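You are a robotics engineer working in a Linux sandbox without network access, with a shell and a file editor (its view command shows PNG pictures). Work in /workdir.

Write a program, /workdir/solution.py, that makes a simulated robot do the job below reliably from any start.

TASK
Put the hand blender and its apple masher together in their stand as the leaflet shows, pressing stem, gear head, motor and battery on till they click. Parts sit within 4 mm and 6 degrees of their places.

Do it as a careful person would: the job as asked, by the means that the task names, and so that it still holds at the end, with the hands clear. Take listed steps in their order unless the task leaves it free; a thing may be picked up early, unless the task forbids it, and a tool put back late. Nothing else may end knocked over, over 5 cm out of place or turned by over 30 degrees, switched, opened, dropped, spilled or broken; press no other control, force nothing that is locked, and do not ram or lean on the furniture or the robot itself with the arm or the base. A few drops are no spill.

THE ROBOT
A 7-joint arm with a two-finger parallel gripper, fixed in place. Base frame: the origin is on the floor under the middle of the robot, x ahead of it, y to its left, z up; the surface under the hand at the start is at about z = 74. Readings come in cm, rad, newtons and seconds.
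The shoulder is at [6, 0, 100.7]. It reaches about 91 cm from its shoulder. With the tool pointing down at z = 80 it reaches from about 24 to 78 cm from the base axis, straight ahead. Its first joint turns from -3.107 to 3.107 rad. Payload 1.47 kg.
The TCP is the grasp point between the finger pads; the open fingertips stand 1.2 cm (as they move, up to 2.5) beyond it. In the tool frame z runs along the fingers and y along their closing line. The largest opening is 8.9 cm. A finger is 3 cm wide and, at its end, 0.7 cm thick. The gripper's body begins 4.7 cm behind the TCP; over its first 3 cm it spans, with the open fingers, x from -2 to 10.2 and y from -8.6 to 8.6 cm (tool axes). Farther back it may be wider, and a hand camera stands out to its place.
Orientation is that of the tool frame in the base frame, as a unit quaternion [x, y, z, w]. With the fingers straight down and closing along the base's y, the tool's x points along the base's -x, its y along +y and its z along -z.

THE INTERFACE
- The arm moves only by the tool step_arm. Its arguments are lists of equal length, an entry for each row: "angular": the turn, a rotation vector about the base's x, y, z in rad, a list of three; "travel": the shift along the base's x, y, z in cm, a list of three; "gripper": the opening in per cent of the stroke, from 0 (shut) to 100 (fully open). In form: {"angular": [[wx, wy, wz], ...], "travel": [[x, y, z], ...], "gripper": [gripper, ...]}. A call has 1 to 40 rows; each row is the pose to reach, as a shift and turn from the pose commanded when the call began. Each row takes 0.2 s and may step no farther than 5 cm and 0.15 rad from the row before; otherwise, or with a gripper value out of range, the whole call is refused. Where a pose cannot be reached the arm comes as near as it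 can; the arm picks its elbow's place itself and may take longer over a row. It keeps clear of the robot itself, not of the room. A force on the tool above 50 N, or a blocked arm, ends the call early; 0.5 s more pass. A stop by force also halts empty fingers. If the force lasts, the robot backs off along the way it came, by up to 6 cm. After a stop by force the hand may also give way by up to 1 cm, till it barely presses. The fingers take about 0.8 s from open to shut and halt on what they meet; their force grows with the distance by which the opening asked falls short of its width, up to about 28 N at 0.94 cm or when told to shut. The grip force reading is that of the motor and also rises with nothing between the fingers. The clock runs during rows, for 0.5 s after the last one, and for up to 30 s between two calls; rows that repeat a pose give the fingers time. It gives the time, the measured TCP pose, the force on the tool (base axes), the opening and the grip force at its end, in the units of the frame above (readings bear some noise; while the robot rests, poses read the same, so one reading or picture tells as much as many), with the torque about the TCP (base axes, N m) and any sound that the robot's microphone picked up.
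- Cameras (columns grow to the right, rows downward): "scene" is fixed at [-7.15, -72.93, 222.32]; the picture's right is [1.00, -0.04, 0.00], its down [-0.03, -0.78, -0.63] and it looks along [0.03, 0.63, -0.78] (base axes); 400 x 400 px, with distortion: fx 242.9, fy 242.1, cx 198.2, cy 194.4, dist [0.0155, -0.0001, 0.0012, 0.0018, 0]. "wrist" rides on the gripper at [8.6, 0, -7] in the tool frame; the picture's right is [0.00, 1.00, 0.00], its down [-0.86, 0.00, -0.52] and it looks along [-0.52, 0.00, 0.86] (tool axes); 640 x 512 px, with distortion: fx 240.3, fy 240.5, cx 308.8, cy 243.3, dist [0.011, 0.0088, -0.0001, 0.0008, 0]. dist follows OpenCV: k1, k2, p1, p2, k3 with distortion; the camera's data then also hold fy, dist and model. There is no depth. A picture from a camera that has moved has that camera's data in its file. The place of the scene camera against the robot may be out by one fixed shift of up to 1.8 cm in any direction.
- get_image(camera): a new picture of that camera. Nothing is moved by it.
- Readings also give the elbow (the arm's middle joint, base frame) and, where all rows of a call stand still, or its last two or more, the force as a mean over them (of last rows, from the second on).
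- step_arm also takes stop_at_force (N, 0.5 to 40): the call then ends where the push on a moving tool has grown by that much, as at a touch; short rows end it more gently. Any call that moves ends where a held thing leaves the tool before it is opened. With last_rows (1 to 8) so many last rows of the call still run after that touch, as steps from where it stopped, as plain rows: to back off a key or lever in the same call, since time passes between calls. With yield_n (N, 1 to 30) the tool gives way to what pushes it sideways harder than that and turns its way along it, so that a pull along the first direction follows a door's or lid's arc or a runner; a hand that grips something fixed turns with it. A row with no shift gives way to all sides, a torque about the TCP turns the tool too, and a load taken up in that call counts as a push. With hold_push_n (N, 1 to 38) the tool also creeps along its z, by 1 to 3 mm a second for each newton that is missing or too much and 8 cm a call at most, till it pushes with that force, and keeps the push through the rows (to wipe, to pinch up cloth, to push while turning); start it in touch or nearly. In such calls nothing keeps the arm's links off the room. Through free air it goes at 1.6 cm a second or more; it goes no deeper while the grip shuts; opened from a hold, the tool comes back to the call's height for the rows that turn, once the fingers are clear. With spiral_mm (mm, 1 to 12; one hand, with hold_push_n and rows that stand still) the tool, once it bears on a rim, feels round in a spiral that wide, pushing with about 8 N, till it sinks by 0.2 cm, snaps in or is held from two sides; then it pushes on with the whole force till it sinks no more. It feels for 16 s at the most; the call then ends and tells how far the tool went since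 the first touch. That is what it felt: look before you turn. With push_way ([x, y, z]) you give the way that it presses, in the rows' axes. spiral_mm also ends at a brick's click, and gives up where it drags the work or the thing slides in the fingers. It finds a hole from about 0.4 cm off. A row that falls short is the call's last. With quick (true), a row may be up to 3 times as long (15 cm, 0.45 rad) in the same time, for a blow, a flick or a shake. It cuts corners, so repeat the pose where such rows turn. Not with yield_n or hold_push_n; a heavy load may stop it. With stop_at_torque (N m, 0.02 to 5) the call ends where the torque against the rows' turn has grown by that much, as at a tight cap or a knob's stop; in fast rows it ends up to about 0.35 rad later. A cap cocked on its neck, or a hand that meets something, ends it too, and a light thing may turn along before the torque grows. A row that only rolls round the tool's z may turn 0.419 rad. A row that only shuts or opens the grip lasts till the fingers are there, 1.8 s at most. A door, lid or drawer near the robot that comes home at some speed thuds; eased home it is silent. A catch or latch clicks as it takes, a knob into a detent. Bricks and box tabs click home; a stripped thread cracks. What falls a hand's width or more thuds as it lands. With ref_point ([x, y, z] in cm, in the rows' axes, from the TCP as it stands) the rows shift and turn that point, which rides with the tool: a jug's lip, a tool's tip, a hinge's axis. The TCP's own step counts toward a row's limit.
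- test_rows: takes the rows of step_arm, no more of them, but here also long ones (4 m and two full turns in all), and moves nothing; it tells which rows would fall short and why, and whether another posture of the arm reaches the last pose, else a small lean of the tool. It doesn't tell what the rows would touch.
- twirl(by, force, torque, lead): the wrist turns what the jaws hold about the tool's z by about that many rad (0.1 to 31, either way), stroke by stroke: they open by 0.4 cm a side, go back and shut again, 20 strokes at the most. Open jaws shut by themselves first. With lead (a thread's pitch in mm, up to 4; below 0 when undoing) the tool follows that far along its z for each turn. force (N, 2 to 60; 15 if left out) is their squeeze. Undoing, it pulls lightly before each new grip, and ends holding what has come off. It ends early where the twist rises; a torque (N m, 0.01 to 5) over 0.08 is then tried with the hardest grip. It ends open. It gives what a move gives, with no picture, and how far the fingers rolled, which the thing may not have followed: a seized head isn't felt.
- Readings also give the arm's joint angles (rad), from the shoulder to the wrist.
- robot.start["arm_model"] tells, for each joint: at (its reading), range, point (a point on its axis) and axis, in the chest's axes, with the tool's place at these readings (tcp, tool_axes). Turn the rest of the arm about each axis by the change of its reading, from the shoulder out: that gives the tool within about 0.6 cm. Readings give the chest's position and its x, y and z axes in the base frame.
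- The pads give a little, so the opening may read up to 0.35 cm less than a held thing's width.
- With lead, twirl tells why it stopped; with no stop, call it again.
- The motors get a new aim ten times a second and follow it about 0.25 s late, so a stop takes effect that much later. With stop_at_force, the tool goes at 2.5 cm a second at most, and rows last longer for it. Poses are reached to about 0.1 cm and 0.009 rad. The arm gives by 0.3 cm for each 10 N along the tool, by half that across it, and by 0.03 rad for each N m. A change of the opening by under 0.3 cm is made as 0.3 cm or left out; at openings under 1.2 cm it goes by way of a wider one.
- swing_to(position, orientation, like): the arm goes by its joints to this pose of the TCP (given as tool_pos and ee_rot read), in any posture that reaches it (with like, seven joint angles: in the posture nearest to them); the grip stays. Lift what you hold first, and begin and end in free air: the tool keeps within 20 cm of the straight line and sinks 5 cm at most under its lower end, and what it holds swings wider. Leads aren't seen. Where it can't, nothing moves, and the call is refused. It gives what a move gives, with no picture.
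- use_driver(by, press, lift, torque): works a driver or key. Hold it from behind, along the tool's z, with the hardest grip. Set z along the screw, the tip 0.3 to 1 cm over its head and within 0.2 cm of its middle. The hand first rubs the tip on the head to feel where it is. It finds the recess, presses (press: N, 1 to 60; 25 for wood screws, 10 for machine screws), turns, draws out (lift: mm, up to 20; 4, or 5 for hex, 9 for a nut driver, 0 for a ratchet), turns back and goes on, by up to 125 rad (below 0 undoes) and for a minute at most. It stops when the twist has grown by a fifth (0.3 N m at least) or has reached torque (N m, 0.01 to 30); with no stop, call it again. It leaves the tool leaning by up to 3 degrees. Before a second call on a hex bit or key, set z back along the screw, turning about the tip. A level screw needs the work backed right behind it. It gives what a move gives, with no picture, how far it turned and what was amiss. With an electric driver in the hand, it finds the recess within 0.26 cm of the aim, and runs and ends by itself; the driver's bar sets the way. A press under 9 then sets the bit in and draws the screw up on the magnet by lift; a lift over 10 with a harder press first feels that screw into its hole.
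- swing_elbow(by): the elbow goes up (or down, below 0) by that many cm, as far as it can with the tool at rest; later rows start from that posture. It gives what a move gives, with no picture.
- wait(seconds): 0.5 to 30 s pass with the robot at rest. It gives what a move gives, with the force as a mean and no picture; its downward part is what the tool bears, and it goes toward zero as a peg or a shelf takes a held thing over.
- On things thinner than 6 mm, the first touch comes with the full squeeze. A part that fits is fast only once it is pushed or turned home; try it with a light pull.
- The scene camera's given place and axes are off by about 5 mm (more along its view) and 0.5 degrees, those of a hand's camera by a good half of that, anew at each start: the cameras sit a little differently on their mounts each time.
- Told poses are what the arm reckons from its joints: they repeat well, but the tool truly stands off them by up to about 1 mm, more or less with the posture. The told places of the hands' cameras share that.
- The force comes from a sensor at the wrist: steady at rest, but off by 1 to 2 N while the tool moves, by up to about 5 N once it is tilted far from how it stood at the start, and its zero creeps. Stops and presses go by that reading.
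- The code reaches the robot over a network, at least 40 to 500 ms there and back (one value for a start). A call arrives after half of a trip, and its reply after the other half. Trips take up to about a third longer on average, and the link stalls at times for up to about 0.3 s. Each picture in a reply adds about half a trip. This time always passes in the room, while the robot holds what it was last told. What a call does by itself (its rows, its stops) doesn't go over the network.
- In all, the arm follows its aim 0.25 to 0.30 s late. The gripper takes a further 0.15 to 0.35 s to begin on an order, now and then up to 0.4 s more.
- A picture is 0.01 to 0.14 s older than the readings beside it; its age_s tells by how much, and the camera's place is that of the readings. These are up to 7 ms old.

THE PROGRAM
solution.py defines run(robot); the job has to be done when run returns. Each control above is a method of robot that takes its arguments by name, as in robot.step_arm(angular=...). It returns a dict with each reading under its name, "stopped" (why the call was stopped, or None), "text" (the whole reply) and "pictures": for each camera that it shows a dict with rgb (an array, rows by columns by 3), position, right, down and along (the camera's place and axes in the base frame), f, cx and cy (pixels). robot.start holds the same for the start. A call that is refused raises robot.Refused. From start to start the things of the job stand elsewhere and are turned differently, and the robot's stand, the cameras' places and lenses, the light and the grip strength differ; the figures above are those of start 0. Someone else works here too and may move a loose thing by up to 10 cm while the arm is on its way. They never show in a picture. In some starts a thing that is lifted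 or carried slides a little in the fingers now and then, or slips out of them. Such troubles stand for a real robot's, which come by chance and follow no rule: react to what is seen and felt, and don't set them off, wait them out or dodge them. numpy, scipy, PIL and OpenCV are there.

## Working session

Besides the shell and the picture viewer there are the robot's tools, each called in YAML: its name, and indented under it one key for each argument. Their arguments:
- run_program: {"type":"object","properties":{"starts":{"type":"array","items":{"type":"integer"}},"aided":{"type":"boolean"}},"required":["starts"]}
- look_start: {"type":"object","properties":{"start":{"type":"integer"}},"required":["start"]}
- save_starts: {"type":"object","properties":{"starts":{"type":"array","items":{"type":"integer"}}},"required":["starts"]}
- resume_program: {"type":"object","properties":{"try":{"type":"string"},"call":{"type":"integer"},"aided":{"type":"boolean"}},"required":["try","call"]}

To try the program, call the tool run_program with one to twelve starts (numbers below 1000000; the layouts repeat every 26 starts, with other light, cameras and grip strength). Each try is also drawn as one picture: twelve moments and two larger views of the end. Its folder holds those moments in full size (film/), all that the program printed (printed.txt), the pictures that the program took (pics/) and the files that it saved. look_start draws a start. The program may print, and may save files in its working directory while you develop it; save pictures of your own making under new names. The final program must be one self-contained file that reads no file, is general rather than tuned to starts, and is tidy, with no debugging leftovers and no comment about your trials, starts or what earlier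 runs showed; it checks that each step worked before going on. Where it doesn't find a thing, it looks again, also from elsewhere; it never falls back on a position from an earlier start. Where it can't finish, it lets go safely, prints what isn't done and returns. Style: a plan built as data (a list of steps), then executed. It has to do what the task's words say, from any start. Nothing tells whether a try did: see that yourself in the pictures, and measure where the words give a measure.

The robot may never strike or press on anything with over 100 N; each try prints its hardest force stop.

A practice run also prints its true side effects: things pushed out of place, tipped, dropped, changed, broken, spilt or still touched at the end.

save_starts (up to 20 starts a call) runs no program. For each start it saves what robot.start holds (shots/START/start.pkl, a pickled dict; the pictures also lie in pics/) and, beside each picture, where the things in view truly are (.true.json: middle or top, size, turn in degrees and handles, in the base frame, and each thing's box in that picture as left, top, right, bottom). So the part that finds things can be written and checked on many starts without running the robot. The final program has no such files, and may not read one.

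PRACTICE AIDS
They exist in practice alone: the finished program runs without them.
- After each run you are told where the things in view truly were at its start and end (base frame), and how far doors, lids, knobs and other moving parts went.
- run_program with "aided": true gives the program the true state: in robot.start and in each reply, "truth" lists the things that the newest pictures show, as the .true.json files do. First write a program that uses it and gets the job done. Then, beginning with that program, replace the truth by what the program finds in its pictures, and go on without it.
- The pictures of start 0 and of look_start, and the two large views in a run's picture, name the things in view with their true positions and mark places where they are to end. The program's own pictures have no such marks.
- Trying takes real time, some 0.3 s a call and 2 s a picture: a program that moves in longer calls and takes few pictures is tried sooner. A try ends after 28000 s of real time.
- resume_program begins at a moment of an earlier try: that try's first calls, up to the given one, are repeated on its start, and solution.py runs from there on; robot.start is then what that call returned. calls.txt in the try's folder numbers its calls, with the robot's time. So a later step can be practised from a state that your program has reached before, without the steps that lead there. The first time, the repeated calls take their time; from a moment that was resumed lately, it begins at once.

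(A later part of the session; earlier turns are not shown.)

View /workdir/pics/a.png

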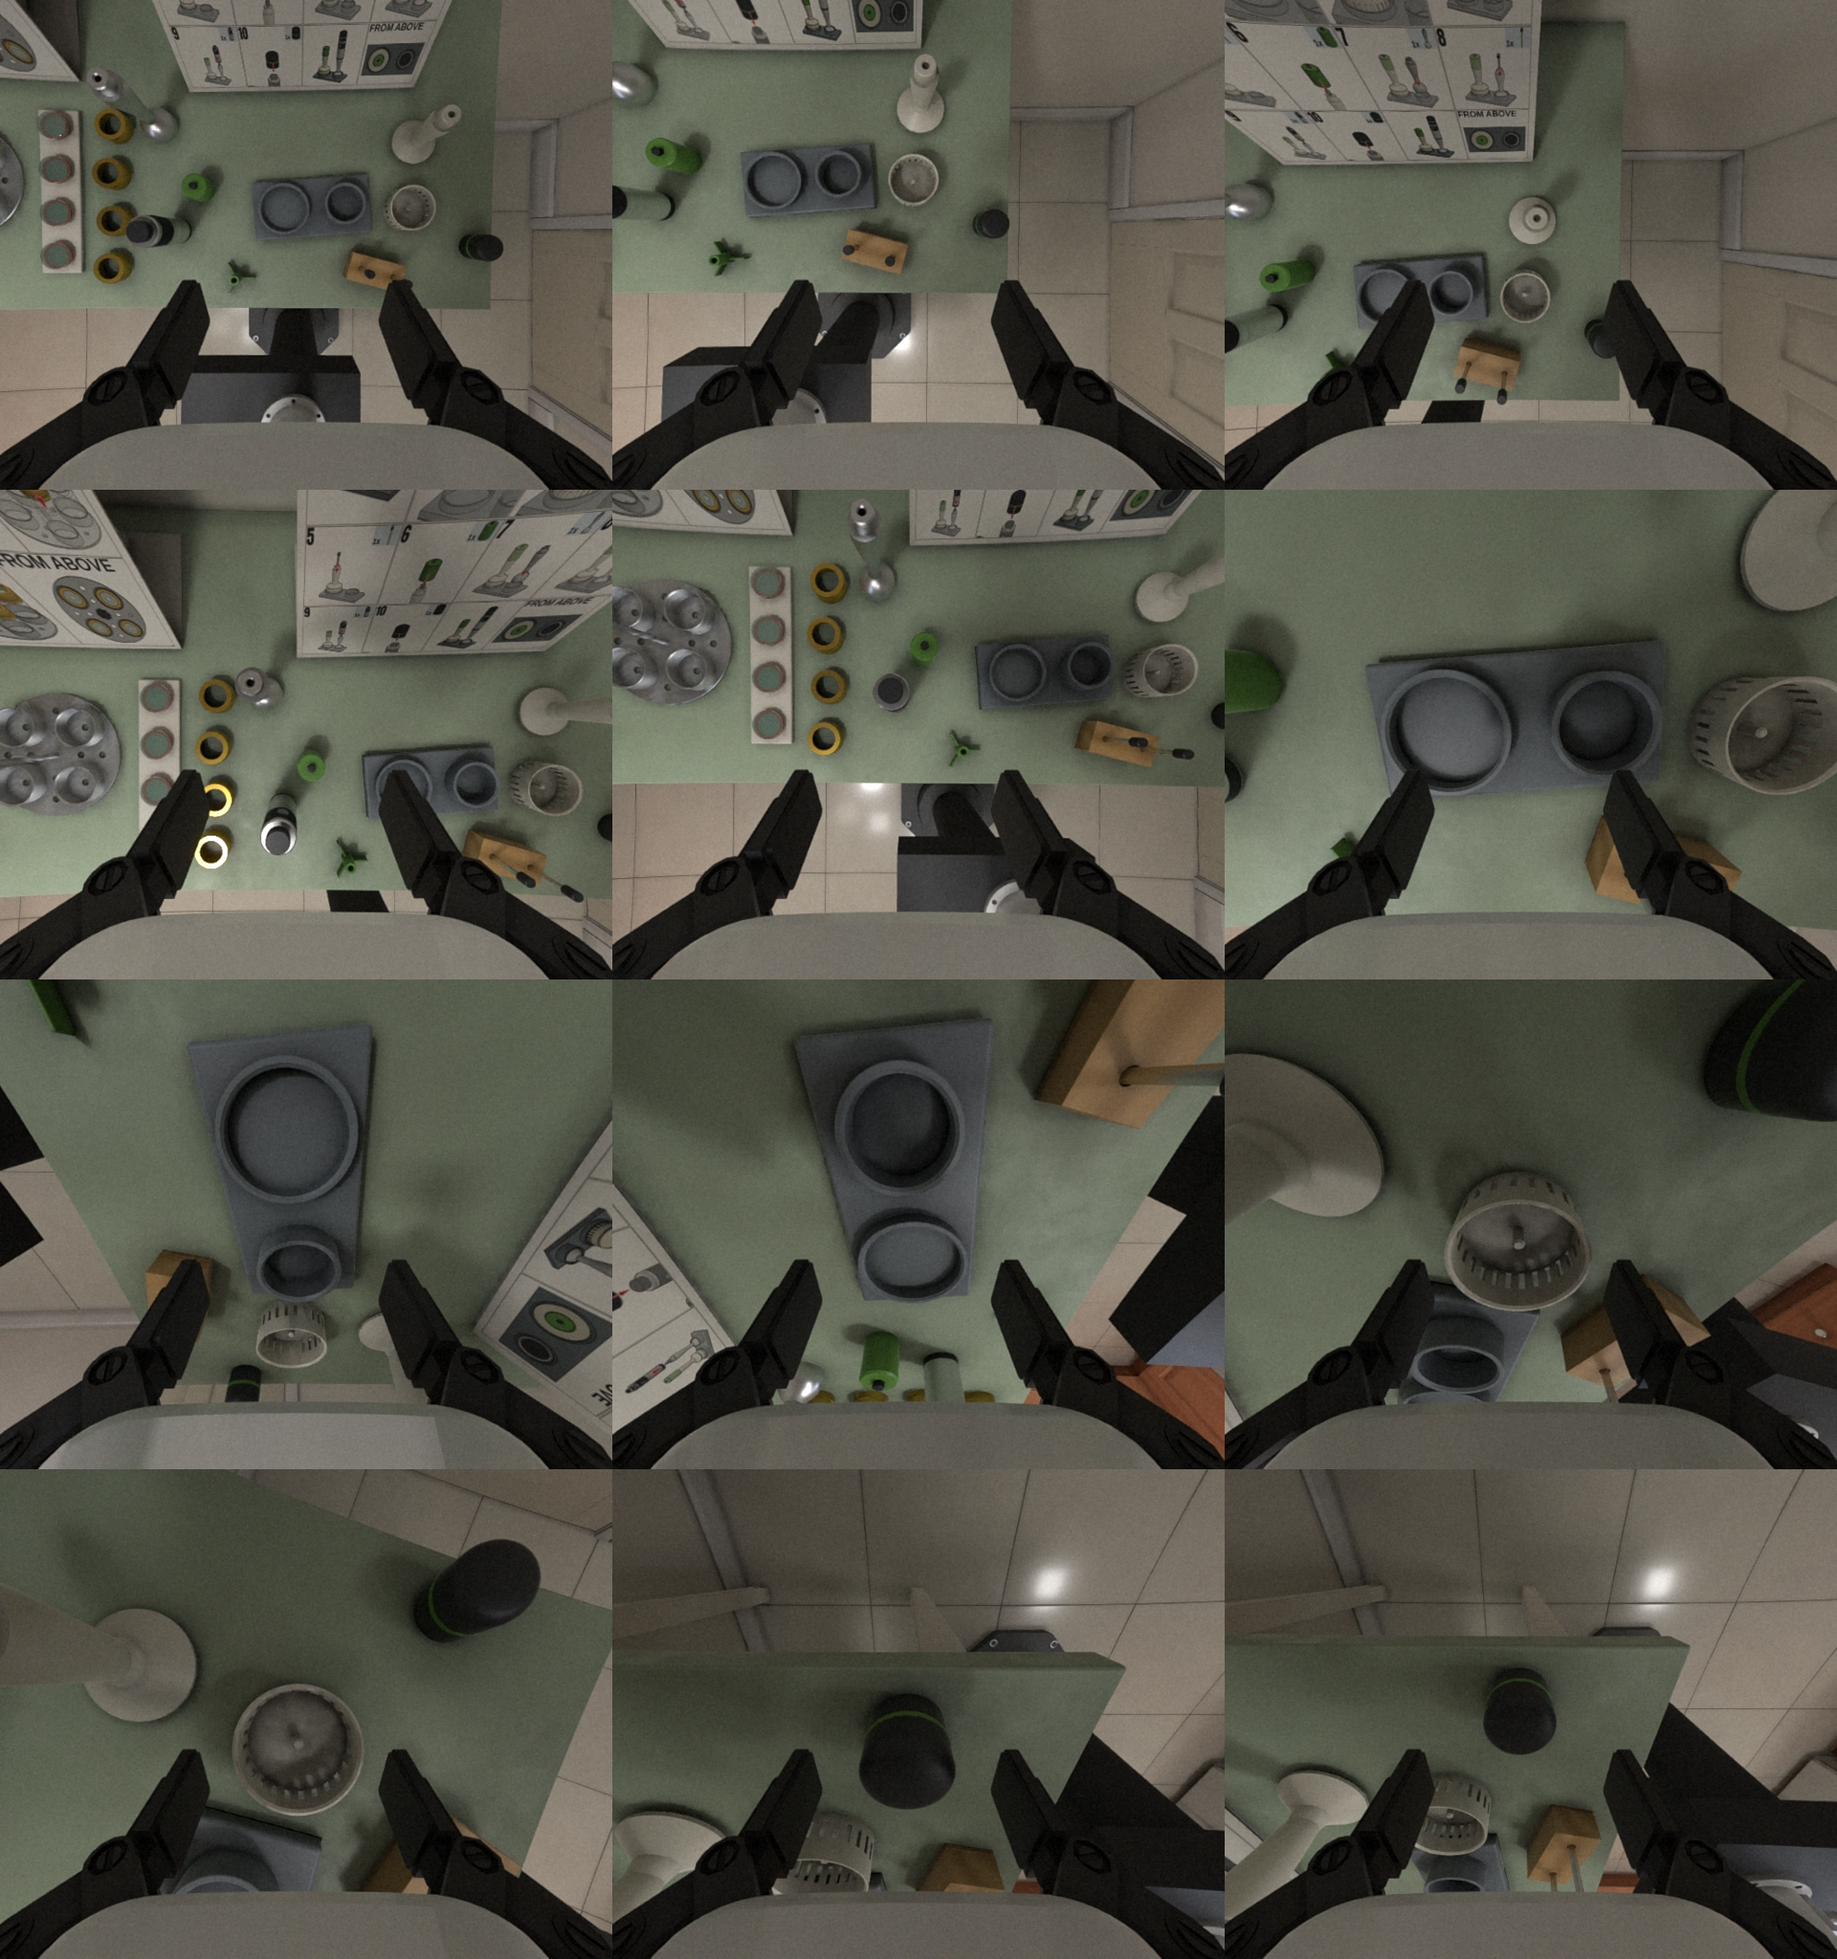

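View /workdir/pics/b.png

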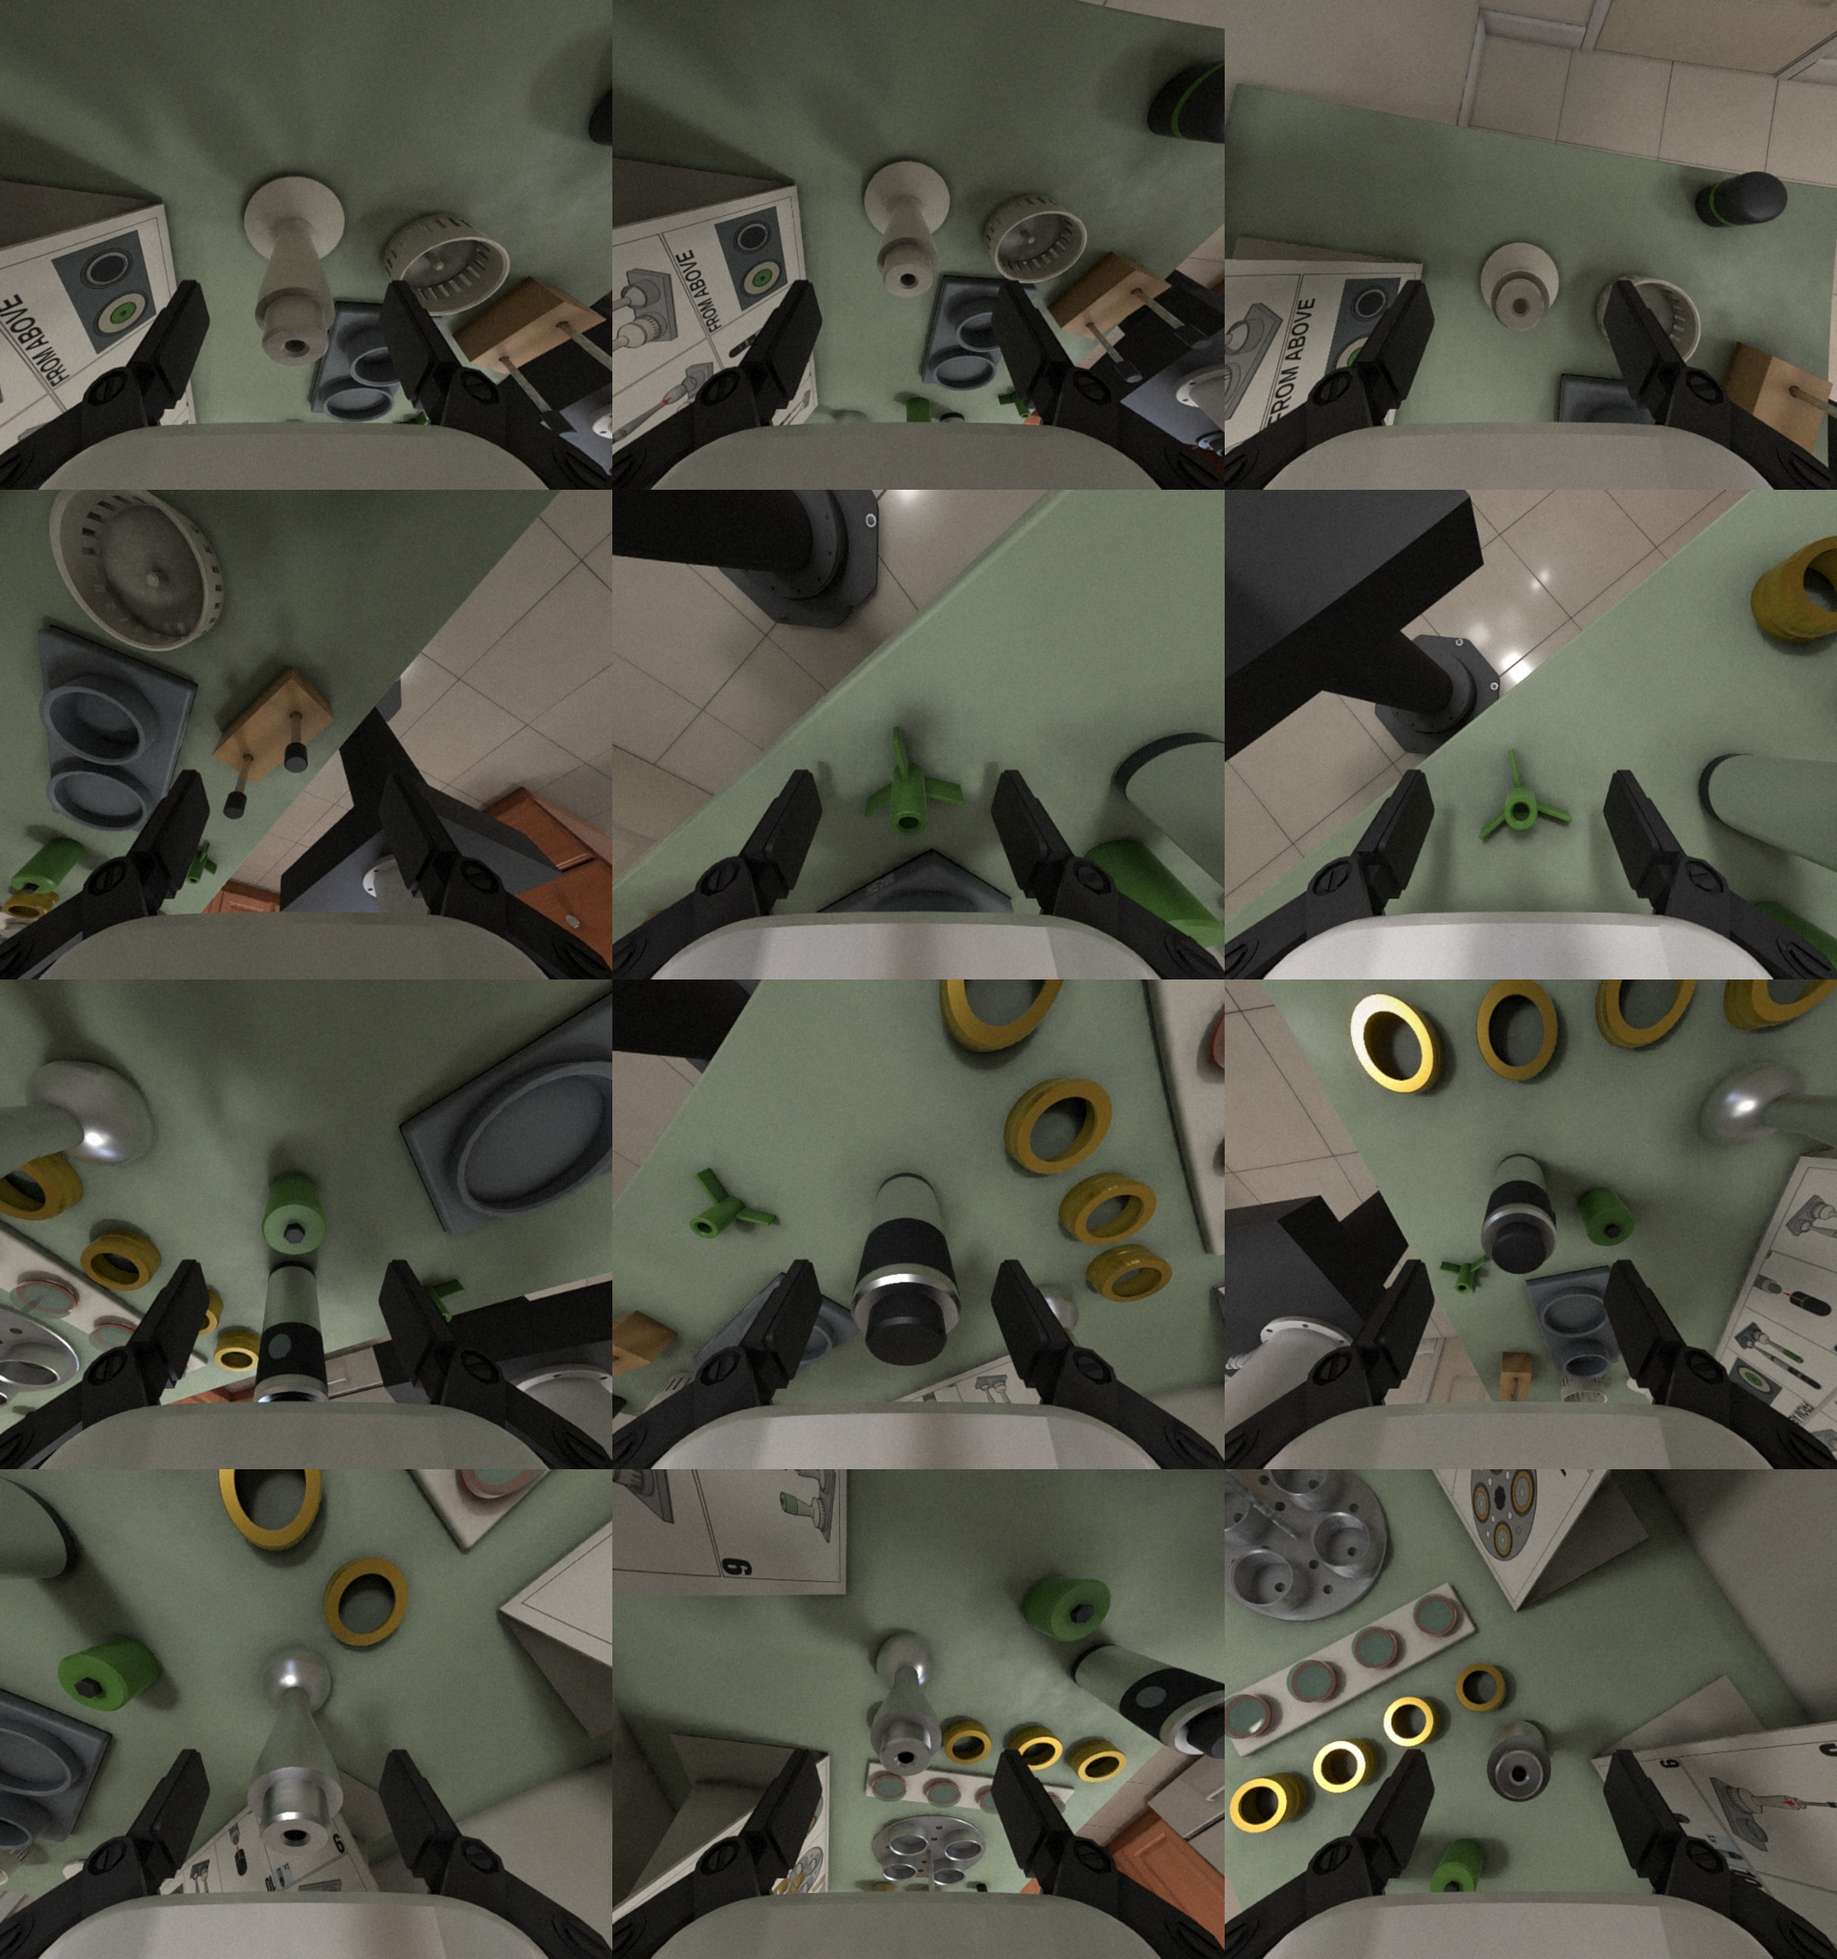

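```bash
cd /workdir; cat > dev/geo.py <<'EOF'
import numpy as np, cv2, json
from scipy.spatial.transform import Rotation
from PIL import Image
TABLE=74.0
def turn(v): return Rotation.from_rotvec(v).as_matrix()
def unit(v): return v/np.maximum(np.linalg.norm(v,axis=-1,keepdims=True),1e-9)

class Lathe:
    def __init__(s, outline, rings, bore=None, at=(0,0)):
        s.outline=np.array(outline,float); s.rings=rings; s.bore=bore; s.at=np.array([*at,0.])
        s.r,s.z=s.outline.T; s.z=s.z+1e-6*np.arange(len(s.z))
    def edges(s, eye):
        eye=eye-s.at; P=[];T=[]
        for r,z in s.rings:
            a=np.linspace(0,2*np.pi,48,endpoint=False)
            P.append(np.c_[r*np.cos(a),r*np.sin(a),np.full(len(a),z)]); T.append(np.c_[-np.sin(a),np.cos(a),0*a])
        d=np.hypot(*eye[:2])+1e-9; b=np.arctan2(eye[1],eye[0]); ok=[np.ones(48*len(s.rings),bool)]
        for (r0,z0),(r1,z1) in zip(s.outline,s.outline[1:]):
            c=(r0+(r1-r0)/max(z1-z0,1e-6)*(eye[2]-z0))/d
            for side in (-1,1):
                a=b+side*np.arccos(np.clip(c,-1,1))
                p0=np.array([r0*np.cos(a),r0*np.sin(a),z0]); p1=np.array([r1*np.cos(a),r1*np.sin(a),z1])
                f=np.linspace(.1,.9,8)[:,None]
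                P.append(p0+f*(p1-p0)); T.append(np.tile(unit(p1-p0),(8,1))); ok.append(np.full(8,abs(c)<.97 and z1-z0>.25))
        return np.vstack(P)+s.at,np.vstack(T),np.concatenate(ok)
    def hides(s,P,eye):
        P=P-s.at; D=unit(eye-s.at-P); h=np.maximum((D[:,:2]**2).sum(1),1e-6)
        mid=-(P[:,:2]*D[:,:2]).sum(1)/h; half=s.r.max()/np.sqrt(h)
        dz=np.where(np.abs(D[:,2])<1e-6,1e-6,D[:,2])
        ends=(np.array([s.z[0],s.z[-1]])[:,None]-P[:,2])/dz
        lo=np.maximum(np.maximum(mid-half,ends.min(0)),.1); hi=np.minimum(mid+half,ends.max(0))
        t=lo[:,None]+(hi-lo)[:,None]*np.linspace(0,1,40)**1.5
        Q=P[:,None]+t[...,None]*D[:,None]
        hid=(hi>lo)&(np.hypot(Q[...,0],Q[...,1])<np.interp(Q[...,2],s.z,s.r)-.02).any(1)
        if s.bore:
            r,z=s.bore; top=P+D*ends[1][:,None]
            hid&=~((np.hypot(P[:,0],P[:,1])<r+.02)&(P[:,2]>z-.02)&(np.hypot(top[:,0],top[:,1])<r+.02)&(D[:,2]>0))
        return hid
class Box:
    def __init__(s, lo, hi, yaw=0.):
        s.lo=np.array(lo,float); s.hi=np.array(hi,float); s.R=turn([0,0,yaw])
    def edges(s, eye):
        P=[];T=[]
        for k in range(3):
            for i in (0,1):
                for j in (0,1):
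                    p=s.lo.copy(); a,b=(k+1)%3,(k+2)%3
                    if i: p[a]=s.hi[a]
                    if j: p[b]=s.hi[b]
                    n=16 if k<2 else 3
                    q=np.tile(p,(n,1)); q[:,k]=s.lo[k]+(s.hi[k]-s.lo[k])*np.linspace(.1,.9,n)
                    P.append(q); T.append(np.tile(np.eye(3)[k],(n,1)))
        P=np.vstack(P)@s.R.T
        return P,np.vstack(T)@s.R.T,np.ones(len(P),bool)
    def hides(s,P,eye):
        P=P@s.R; D=eye@s.R-P; D=np.where(np.abs(D)<1e-9,1e-9,D)
        a=(s.lo+.02-P)/D; b=(s.hi-.02-P)/D
        return np.maximum(np.minimum(a,b).max(1),0)<np.maximum(a,b).min(1)
class View:
    def __init__(s,f):
        j=json.load(open(f[:-4]+'.json')); s.rgb=np.array(Image.open(f).convert('RGB')); s.j=j; s.f=f
        s.o=np.array(j['position']); U,_,Vt=np.linalg.svd(np.array([j['right'],j['down'],j['along']])); s.R=U@Vt
        s.img=cv2.GaussianBlur(s.rgb.astype(np.float32),(0,0),.7)
        m=np.ones((512,640),np.uint8)
        cv2.fillPoly(m,[np.array([[0,460],[90,375],[130,362],[182,286],[214,286],[226,335],[198,420],[190,436],[430,436],[392,335],[404,286],[436,286],[490,362],[530,375],[640,470],[640,512],[0,512]])],0); s.mask=m
    def eye(s,m): return s.o+m[:3]@s.R
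    def project(s,P,m):
        C=(P-s.eye(m))@(turn(m[3:6])@s.R).T
        z=np.maximum(C[...,2],.5); x=np.clip(C[...,0]/z,-3,3); y=np.clip(C[...,1]/z,-3,3); k1,k2,p1,p2,k3=s.j['dist']; r=x*x+y*y
        g=1+r*(k1+m[7]+r*(k2+r*k3))+m[6]
        return np.stack([s.j['f']*(x*g+2*p1*x*y+p2*(r+2*x*x))+s.j['cx']+m[8],s.j['fy']*(y*g+p1*(r+2*y*y)+2*p2*x*y)+s.j['cy']+m[9]],-1)
def sample(img,uv): return cv2.remap(img,uv[...,0].astype(np.float32),uv[...,1].astype(np.float32),cv2.INTER_CUBIC,borderMode=cv2.BORDER_REPLICATE)
def search(v,uv,n,w):
    s=np.arange(-w-1,w+1.01,.5); t=n[:,::-1]*[1,-1]
    prof=sum(sample(v.img,uv[:,None]+s[None,:,None]*n[:,None]+k*t[:,None]) for k in (-1.5,0,1.5))/3
    g=np.linalg.norm(prof[:,2:]-prof[:,:-2],axis=2); s=s[1:-1]
    pk=(g[:,1:-1]>=g[:,2:])&(g[:,1:-1]>g[:,:-2])
    sc=pk*g[:,1:-1]*np.exp(-.5*(s[1:-1]/(.7*w))**2); i=sc.argmax(1)+1; k=np.arange(len(i))
    a,b,c=g[k,i-1],g[k,i],g[k,i+1]
    off=s[i]+.5*np.clip(.5*(a-c)/np.minimum(a-2*b+c,-1e-6),-.5,.5)
    return off,np.where(sc.max(1)>0,b,0)
EOF
cat > dev/calib.py <<'EOF'
import sys,glob,pickle; sys.path.insert(0,'dev')
from geo import *
D=dict(pl=1.4,bx=-5.2,bo=4.75,bi=4.15,bz=2.6,sx=6.,so=3.75,si=3.15,sz=3.8,bf=1.4,sf=1.4,
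 co=4.,ci=3.7,cz=3.6,cf=.3,pr=.3,pz=1.8,
 hr=.9,hi=.45,hz=3.4,bl=3.35,bh=1.4,bt=.15,
 mr=4.,mz0=.6,mz1=.9,mr2=1.7,mz2=2.3,mr3=1.4,mz3=2.9,mr4=1.9,mz4=8.6,mz5=9.7,mr6=1.3,mz6=11.3,mh=.45,
 fr=3.,fz1=1.2,fr2=2.6,fz2=2.4,fr3=1.9,fz3=3.3,fr4=1.,fz4=4.2,fr5=1.1,fz5=7.,fr6=1.9,fz6=11.5,fz7=12.5,fr8=1.3,fz8=14.1,fh=.45,
 gr=2.2,gz=4.5,gk=.65,
 tr=2.3,tz1=.8,tz2=6.,tz3=9.6,tz4=10.3,ts=1.65,tz5=12.,tb=2.35,
 ar=2.4,az1=1.5,az2=1.9,az3=3.9,ar4=2.2,az4=4.45,ar5=1.7,
 rr=.35,rh=.7,rz=7.1,rt=8.5)
def models(d):
    g=type('o',(),d)
    return dict(
    stand=[Box([-11,-5.5,0],[11,5.5,g.pl]),
           Lathe([(g.bo,g.pl),(g.bo,g.bz)],[(g.bo,g.pl),(g.bo,g.bz),(g.bi,g.bz),(g.bi,g.pl)],(g.bi,g.pl),(g.bx,0)),
           Lathe([(g.so,g.pl),(g.so,g.sz)],[(g.so,g.pl),(g.so,g.sz),(g.si,g.sz),(g.si,g.pl)],(g.si,g.pl),(g.sx,0))],
    cage=[Lathe([(g.co,0),(g.co,g.cz)],[(g.co,0),(g.co,g.cz),(g.ci,g.cz),(g.pr,g.pz)],(g.ci,g.cf))],
    paddle=[Lathe([(g.hr,0),(g.hr,g.hz)],[(g.hr,g.hz),(g.hi,g.hz)])]+[Box([.8,-g.bt,0],[g.bl,g.bt,g.bh],k*2*np.pi/3) for k in range(3)],
    stem=[Lathe([(g.mr,g.mz0),(g.mr,g.mz1),(g.mr2,g.mz2),(g.mr3,g.mz3),(g.mr4,g.mz4),(g.mr4,g.mz5),(g.mr6,g.mz5),(g.mr6,g.mz6)],[(g.mr,g.mz1),(g.mr4,g.mz5),(g.mr6,g.mz5),(g.mr6,g.mz6),(g.mh,g.mz6)])],
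    foot=[Lathe([(g.fr,0),(g.fr,g.fz1),(g.fr2,g.fz2),(g.fr3,g.fz3),(g.fr4,g.fz4),(g.fr5,g.fz5),(g.fr6,g.fz6),(g.fr6,g.fz7),(g.fr8,g.fz7),(g.fr8,g.fz8)],[(g.fr,g.fz1),(g.fr6,g.fz7),(g.fr8,g.fz7),(g.fr8,g.fz8),(g.fh,g.fz8)])],
    gear=[Lathe([(g.gr,0),(g.gr,g.gz),(g.gk,g.gz),(g.gk,5.2)],[(g.gr,0),(g.gr,g.gz),(g.gk,5.2)])],
    motor=[Lathe([(g.tr,0),(g.tr,g.tz2),(g.tb,g.tz2),(g.tb,g.tz3),(g.tr,g.tz3),(g.tr,g.tz4),(g.ts,g.tz4),(g.ts,g.tz5)],[(g.tr,0),(g.tr,g.tz1),(g.tb,g.tz2),(g.tb,g.tz3),(g.tr,g.tz4),(g.ts,g.tz4),(g.ts,g.tz5)])],
    battery=[Lathe([(g.ar,0),(g.ar,g.az3),(g.ar4,g.az4),(g.ar5,4.7)],[(g.ar,0),(g.ar,g.az1),(g.ar,g.az2),(g.ar4,g.az4)])],
    rod=[Lathe([(g.rr,2.7),(g.rr,g.rz),(g.rh,g.rz),(g.rh,g.rt)],[(g.rh,g.rz),(g.rh,g.rt)])],
    holder=[Box([-5,-2.5,0],[5,2.5,3.2])])
things=[('stand',48.4,-3.2,-85),('cage',48.1,-21.1,0),('paddle',34.3+.7,11.1-.39,151),('rod',37.2,-11.9,0),('rod',35.7,-17.7,0),('foot',63.3,25.2,0),('stem',60.7,-22.3,0),('gear',51.5,17.4,0),('motor',43.7,22.1,0),('battery',41.1,-34,0),('holder',36.4,-14.8,-105)]
views=[View(f) for f in sorted(glob.glob('runs/005_start1/pics/*wrist.png'))[1:]]
keys=list(D); nk=len(keys)
x0=np.r_[np.zeros(10),[D[k] for k in keys],np.array([[t[1],t[2],np.radians(t[3])] for t in things]).ravel()]
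sig=np.r_[[.3]*3,[.006]*3,.005,.005,1,1,[.3]*nk,np.tile([.04,.04,.005],len(things))]
for k in ('sz','cz','hz','mz6','fz8','tz5','rt'): sig[10+keys.index(k)]=.02
def pts(x,i,v,M):
    p=x[10+nk+3*i:][:3]; R=turn([0,0,p[2]]); c=np.array([p[0],p[1],TABLE+(.5 if things[i][0]=='rod' else 0)])
    e=(v.eye(x[:10])-c)@R; E=[s.edges(e) for s in M[things[i][0]]]
    P,T,ok=[np.concatenate(a) for a in zip(*E)]
    return P@R.T+c,T@R.T,ok
def hidden(x,P,v,M):
    h=np.zeros(len(P),bool)
    for i,t in enumerate(things):
        p=x[10+nk+3*i:][:3]; R=turn([0,0,p[2]]); c=np.array([p[0],p[1],TABLE+(.5 if t[0]=='rod' else 0)])
        for s in M[t[0]]: h|=s.hides((P-c)@R,(v.eye(x[:10])-c)@R)
    return h
MM=lambda x: models(dict(zip(keys,x[10:10+nk])))
x=x0.copy()
pref=dict(stand=('pl','bx','bo','bi','bz','sx','so','si','sz'),cage=('co','ci','cz','pr','pz'),paddle=('hr','hi','hz','bl','bh','bt'),holder=())
for n,c in dict(stem='m',foot='f',gear='g',motor='t',battery='a',rod='r').items(): pref[n]=[k for k in keys if k[0]==c]
for it,w in enumerate([10,8,6,6,5,4,4,3,3,2,2,2]):
    M=MM(x); H=np.diag(1/sig**2); b=-(x-x0)/sig**2; res=[]
    Ms={}
    for v in views:
        for i,t in enumerate(things):
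            P,T,ok=pts(x,i,v,M); uv=v.project(P,x[:10]); tt=v.project(P+.01*T,x[:10])-uv; n=unit(tt[:,::-1]*[1,-1])
            ok&=(uv[:,0]>5)&(uv[:,0]<634)&(uv[:,1]>5)&(uv[:,1]<506)
            if ok.sum()<10: continue
            ok[ok]&=v.mask[uv[ok,1].astype(int),uv[ok,0].astype(int)]>0
            ok&=~hidden(x,P,v,M)
            if ok.sum()<10: continue
            uv,n=uv[ok],n[ok]; off,g=search(v,uv,n,w)
            wt=np.clip((g-3)/8,0,1)/(1+(off/(w/4))**2)**2*.3
            idx=list(range(10))+list(range(10+nk+3*i,13+nk+3*i))+([10+keys.index(k) for k in pref[t[0]]] if it>1 else [])
            J=[]
            for k in idx:
                y=x.copy(); y[k]+=1e-4
                if 10<=k<10+nk and k not in Ms: Ms[k]=MM(y)
                Q=pts(y,i,v,Ms.get(k,M))[0] if k>=10 else P
                J.append(((v.project(Q[ok],y[:10])-uv)*n).sum(1)/1e-4)
            J=np.array(J); H[np.ix_(idx,idx)]+=(J*wt)@J.T; b[idx]+=(J*wt)@off; res.append(off[g>8])
    x+=np.linalg.solve(H,b); print(w,np.median(np.abs(np.concatenate(res))).round(3),x[:10].round(4))
print({k:round(float(a),2) for k,a in zip(keys,x[10:])})
print((x-x0)[10+nk:].reshape(-1,3).round(2).tolist())
M=MM(x); tiles=[]
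for vi,ti in [(5,0),(8,1),(17,2),(16,3),(23,5),(12,6),(19,7),(20,8),(10,9),(19,5),(9,6),(11,6)]:
    v=views[vi]; P,T,ok=pts(x,ti,v,M); ok&=~hidden(x,P,v,M); uv=v.project(P[ok],x[:10]); uv=uv[(uv[:,0]>0)&(uv[:,0]<640)&(uv[:,1]>0)&(uv[:,1]<512)]
    c=(uv.min(0)+uv.max(0))/2; S=400; k=S/(np.ptp(uv,axis=0).max()+20)
    im=cv2.warpAffine(np.clip(v.rgb*1.6,0,255).astype('uint8'),np.array([[k,0,S/2-k*c[0]],[0,k,S/2-k*c[1]]]),(S,S),flags=cv2.INTER_CUBIC)
    for p in (uv-c)*k+S/2: cv2.circle(im,tuple(np.round(p).astype(int)),1,(255,0,0),-1)
    tiles.append(im)
Image.fromarray(np.vstack([np.hstack(tiles[i:i+4]) for i in (0,4,8)])).save('pics/c.png')
EOF
time python3 dev/calib.py
```

```text
10 2.468 [-2.470e-02 -2.320e-02 -2.080e-02 -4.000e-04 -2.000e-04  8.000e-04
 -3.000e-04 -3.000e-04 -8.120e-01  4.131e-01]
8 1.87 [-4.0400e-02 -4.1700e-02 -3.9600e-02 -1.5000e-03 -9.0000e-04  1.4000e-03
 -9.0000e-04 -4.0000e-04 -1.1733e+00  4.6250e-01]
6 1.428 [-4.030e-02 -6.100e-02 -4.270e-02 -3.000e-03 -1.900e-03  2.000e-03
 -2.100e-03 -6.000e-04 -1.183e+00  2.884e-01]
6 1.1 [-3.590e-02 -9.120e-02 -6.270e-02 -4.300e-03 -3.000e-03  2.300e-03
 -2.600e-03 -4.000e-04 -1.074e+00 -8.000e-04]
5 0.836 [-3.240e-02 -1.198e-01 -8.720e-02 -5.000e-03 -3.700e-03  2.400e-03
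 -2.400e-03 -1.000e-04 -9.826e-01 -2.500e-01]
4 0.651 [-0.0303 -0.1371 -0.107  -0.0054 -0.004   0.0024 -0.0021  0.     -0.9288
 -0.4272]
4 0.609 [-2.920e-02 -1.538e-01 -1.256e-01 -5.800e-03 -4.300e-03  2.400e-03
 -1.700e-03  1.000e-04 -9.014e-01 -6.052e-01]
3 0.537 [-2.940e-02 -1.602e-01 -1.367e-01 -5.900e-03 -4.300e-03  2.400e-03
 -1.500e-03  1.000e-04 -9.041e-01 -6.729e-01]
3 0.526 [-2.940e-02 -1.671e-01 -1.459e-01 -6.100e-03 -4.400e-03  2.400e-03
 -1.300e-03  2.000e-04 -9.021e-01 -7.375e-01]
2 0.475 [-2.940e-02 -1.672e-01 -1.509e-01 -6.100e-03 -4.400e-03  2.400e-03
 -1.200e-03  2.000e-04 -9.000e-01 -7.230e-01]
2 0.473 [-2.920e-02 -1.694e-01 -1.547e-01 -6.000e-03 -4.400e-03  2.300e-03
 -1.100e-03  3.000e-04 -8.960e-01 -7.202e-01]
2 0.471 [-2.870e-02 -1.721e-01 -1.578e-01 -6.000e-03 -4.500e-03  2.300e-03
 -1.000e-03  3.000e-04 -8.888e-01 -7.189e-01]
{'pl': 1.29, 'bx': -5.15, 'bo': 4.57, 'bi': 4.16, 'bz': 2.54, 'sx': 5.95, 'so': 3.53, 'si': 3.21, 'sz': 3.79, 'bf': 1.4, 'sf': 1.4, 'co': 3.99, 'ci': 3.77, 'cz': 3.62, 'cf': 0.3, 'pr': 0.35, 'pz': 1.91, 'hr': 0.88, 'hi': 0.42, 'hz': 3.38, 'bl': 3.31, 'bh': 1.35, 'bt': 0.06, 'mr': 4.01, 'mz0': 0.6, 'mz1': 0.91, 'mr2': 1.78, 'mz2': 2.32, 'mr3': 1.26, 'mz3': 3.05, 'mr4': 1.9, 'mz4': 8.64, 'mz5': 9.81, 'mr6': 1.41, 'mz6': 11.27, 'mh': 0.42, 'fr': 2.99, 'fz1': 1.04, 'fr2': 2.78, 'fz2': 2.43, 'fr3': 1.9, 'fz3': 3.3, 'fr4': 1.02, 'fz4': 4.2, 'fr5': 1.2, 'fz5': 6.94, 'fr6': 2.08, 'fz6': 11.48, 'fz7': 12.67, 'fr8': 1.38, 'fz8': 14.1, 'fh': 0.42, 'gr': 2.17, 'gz': 4.52, 'gk': 0.65, 'tr': 2.37, 'tz1': 0.98, 'tz2': 6.05, 'tz3': 10.04, 'tz4': 10.08, 'ts': 1.55, 'tz5': 11.98, 'tb': 2.41, 'ar': 2.34, 'az1': 1.91, 'az2': 1.91, 'az3': 4.07, 'ar4': 2.19, 'az4': 4.47, 'ar5': 1.7, 'rr': 0.36, 'rh': 0.66, 'rz': 7.18, 'rt': 8.49}
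[[0.0, -0.05, 0.0], [-0.0, 0.02, -0.0], [-0.05, 0.03, -0.0], [-0.01, -0.04, 0.0], [-0.04, -0.05, -0.0], [0.05, -0.04, -0.0], [-0.03, -0.01, -0.0], [0.04, -0.05, -0.0], [0.02, -0.05, 0.0], [-0.04, 0.03, 0.0], [-0.01, -0.02, 0.0]]
real	0m27.305s
user	0m27.172s
sys	0m0.240s
```

View /workdir/pics/c.png

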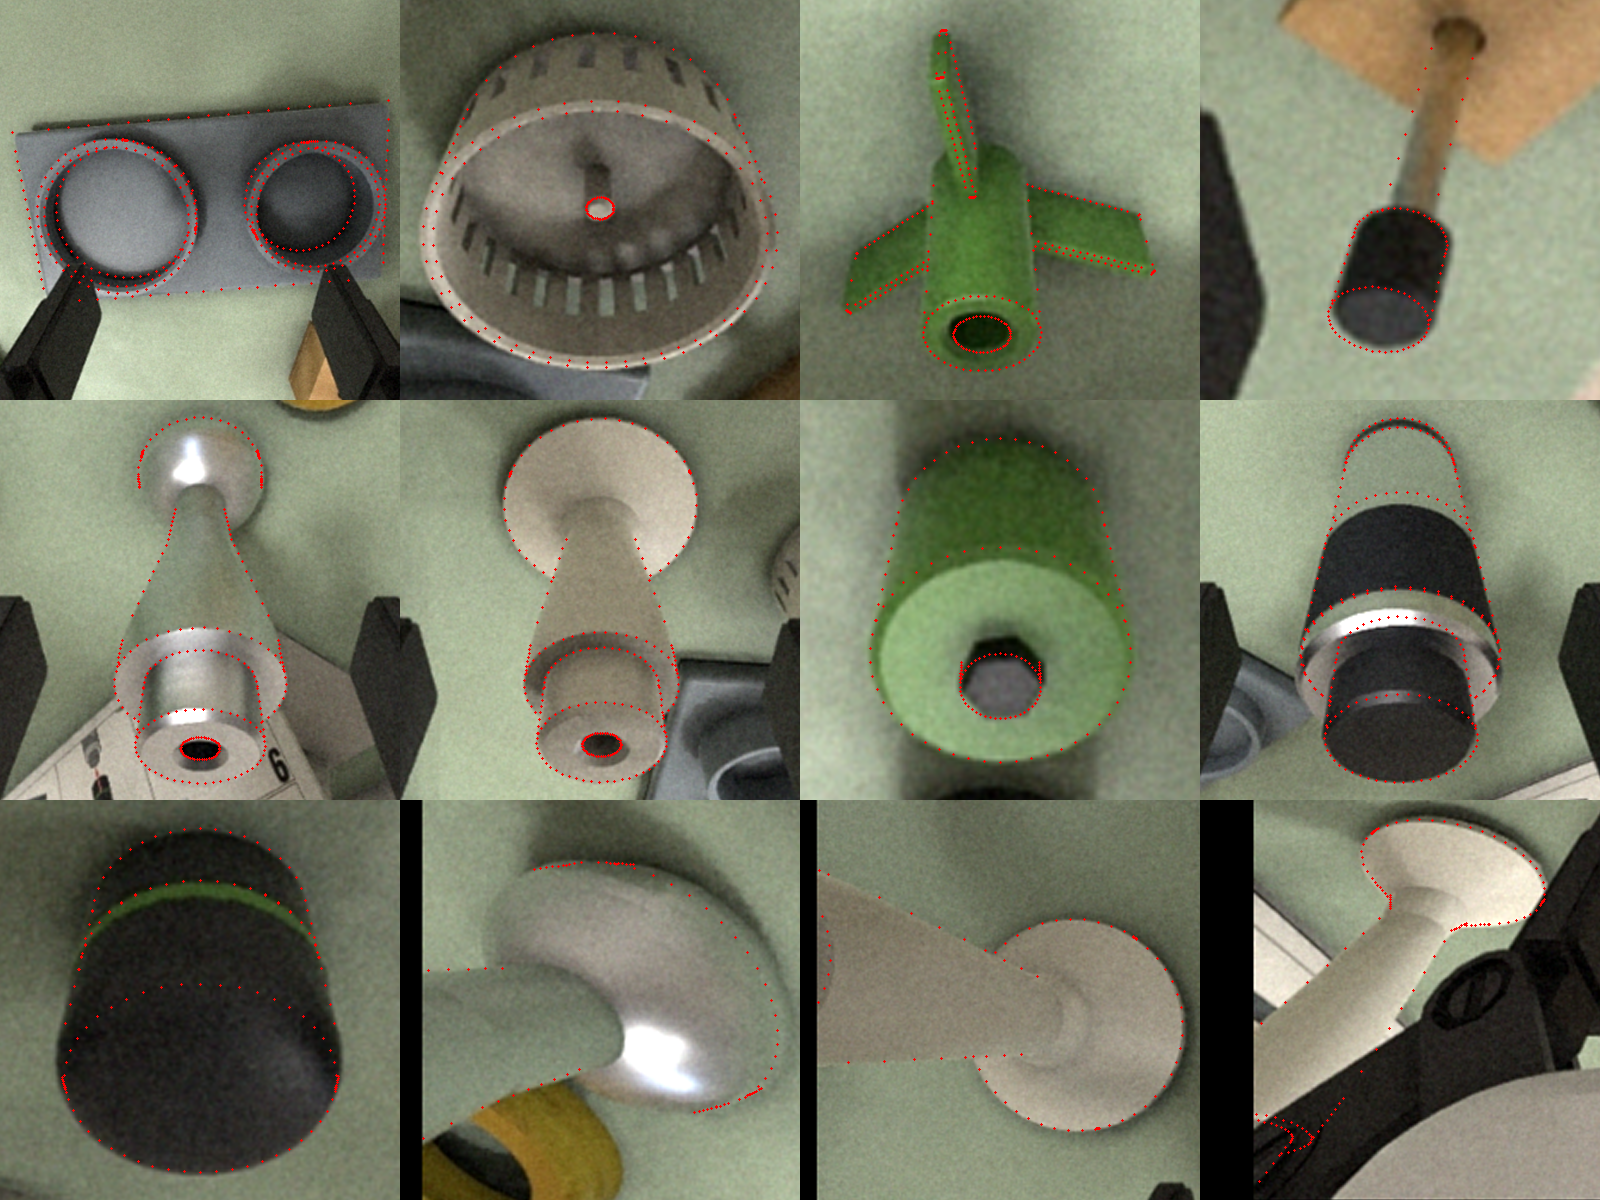

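```bash
cd /workdir; python3 - <<'EOF'
s=open('dev/calib.py').read()
s=s.replace("def models(d):","""D.update({'pl': 1.4, 'bx': -5.2, 'bo': 4.75, 'bi': 4.16, 'bz': 2.6, 'sx': 6, 'so': 3.75, 'si': 3.15, 'sz': 3.8, 'co': 4, 'ci': 3.75, 'pr': 0.3, 'pz': 1.91, 'hr': 0.9, 'hi': 0.45, 'bl': 3.35, 'bh': 1.4, 'bt': 0.15, 'mr': 4.0, 'mz0': 0.6, 'mz1': 0.95, 'mr2': 1.7, 'mz2': 2.32, 'mr3': 1.3, 'mz3': 3.05, 'mr4': 1.9, 'mz4': 8.9, 'mz5': 9.85, 'mr6': 1.4, 'mz6': 11.3, 'mh': 0.42, 'fr': 3, 'fz1': 1.04, 'fr2': 2.78, 'fz2': 2.43, 'fr3': 1.9, 'fz3': 3.3, 'fr4': 1.02, 'fz4': 4.2, 'fr5': 1.2, 'fz5': 6.94, 'fr6': 2.08, 'fz6': 11.48, 'fz7': 12.67, 'fr8': 1.4, 'fz8': 14.1, 'fh': 0.42, 'gr': 2.2, 'gz': 4.5, 'gk': 0.65,'gt':2.,'gz2':4.7, 'tr': 2.37, 'tz1': 0.98, 'tz2': 6.4, 'tz3': 9.8, 'tz4': 10.3,'tz6':10.6,'tc':2.2, 'ts': 1.6, 'tb': 2.41, 'ar': 2.38, 'az1': 1.9, 'az2': 2.25, 'az3': 4.07, 'ar4': 2.19, 'az4': 4.47, 'rr': 0.3, 'rh': 0.68, 'rz': 7.18})
def models(d):""")
s=s.replace("gear=[Lathe([(g.gr,0),(g.gr,g.gz),(g.gk,g.gz),(g.gk,5.2)],[(g.gr,0),(g.gr,g.gz),(g.gk,5.2)])]","gear=[Lathe([(g.gr,0),(g.gr,g.gz),(g.gt,g.gz2),(g.gk,g.gz2),(g.gk,5.2)],[(g.gr,0),(g.gt,g.gz2),(g.gk,5.2)])]")
s=s.replace("(g.tr,g.tz4),(g.ts,g.tz4),(g.ts,g.tz5)],[","(g.tr,g.tz4),(g.tc,g.tz6),(g.ts,g.tz6),(g.ts,g.tz5)],[").replace("(g.tr,g.tz4),(g.ts,g.tz4),(g.ts,g.tz5)])]","(g.tr,g.tz4),(g.ts,g.tz6),(g.ts,g.tz5)])]")
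s=s.replace("x=x0.copy()","x=x0.copy(); x[:10]=[-.03,-.17,-.16,-.006,-.0045,.0023,0,0,-.5,-.5]").replace("[10,8,6,6,5,4,4,3,3,2,2,2]","[4,4,4,3,3,3,3,3,3,3,3,2.5,2.5,2.5]").replace("print(w,","it>11 and print(w,").replace("/(1+(off/(w/4))**2)**2","/(1+(off/(w/2.5))**2)**2")
s=s.replace("[(5,0),(8,1),(17,2),(16,3),(23,5),(12,6),(19,7),(20,8),(10,9),(19,5),(9,6),(11,6)]","[(6,0),(7,0),(19,7),(20,8),(10,9),(9,1),(18,2),(25,5)]").replace("(0,4,8)","(0,4)")
open('dev/calib.py','w').write(s)
EOF
python3 dev/calib.py
```

```text
2.5 0.436 [-2.620e-02 -2.072e-01 -1.902e-01 -5.700e-03 -5.200e-03  2.200e-03
  4.000e-04  2.000e-04 -7.694e-01 -8.802e-01]
2.5 0.432 [-2.630e-02 -2.071e-01 -1.900e-01 -5.700e-03 -5.200e-03  2.200e-03
  4.000e-04  2.000e-04 -7.677e-01 -8.815e-01]
{'pl': 1.42, 'bx': -5.17, 'bo': 4.63, 'bi': 4.12, 'bz': 2.57, 'sx': 5.81, 'so': 3.63, 'si': 3.1, 'sz': 3.76, 'bf': 1.4, 'sf': 1.4, 'co': 4.0, 'ci': 3.79, 'cz': 3.64, 'cf': 0.3, 'pr': 0.27, 'pz': 2.04, 'hr': 0.89, 'hi': 0.42, 'hz': 3.36, 'bl': 3.3, 'bh': 1.35, 'bt': 0.1, 'mr': 4.01, 'mz0': 0.6, 'mz1': 0.95, 'mr2': 1.66, 'mz2': 2.33, 'mr3': 1.3, 'mz3': 3.29, 'mr4': 1.9, 'mz4': 8.83, 'mz5': 9.79, 'mr6': 1.41, 'mz6': 11.26, 'mh': 0.42, 'fr': 3.0, 'fz1': 0.82, 'fr2': 2.81, 'fz2': 2.43, 'fr3': 1.9, 'fz3': 3.3, 'fr4': 1.05, 'fz4': 4.2, 'fr5': 1.18, 'fz5': 6.84, 'fr6': 2.09, 'fz6': 11.45, 'fz7': 12.64, 'fr8': 1.39, 'fz8': 14.09, 'fh': 0.42, 'gr': 2.13, 'gz': 4.5, 'gk': 0.64, 'tr': 2.38, 'tz1': 0.97, 'tz2': 6.72, 'tz3': 10.11, 'tz4': 10.07, 'ts': 1.55, 'tz5': 11.97, 'tb': 2.42, 'ar': 2.34, 'az1': 1.93, 'az2': 2.37, 'az3': 4.15, 'ar4': 2.23, 'az4': 4.42, 'ar5': 1.7, 'rr': 0.36, 'rh': 0.66, 'rz': 7.18, 'rt': 8.47, 'gt': 2.04, 'gz2': 4.67, 'tz6': 10.62, 'tc': 2.23}
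[[-0.07, -0.07, -0.0], [-0.0, 0.02, -0.0], [-0.07, 0.03, 0.0], [-0.03, -0.06, 0.0], [-0.05, -0.06, 0.0], [0.06, -0.05, -0.0], [-0.04, -0.02, -0.0], [0.04, -0.07, 0.0], [0.02, -0.06, 0.0], [-0.04, 0.01, 0.0], [-0.02, -0.04, 0.0]]
```

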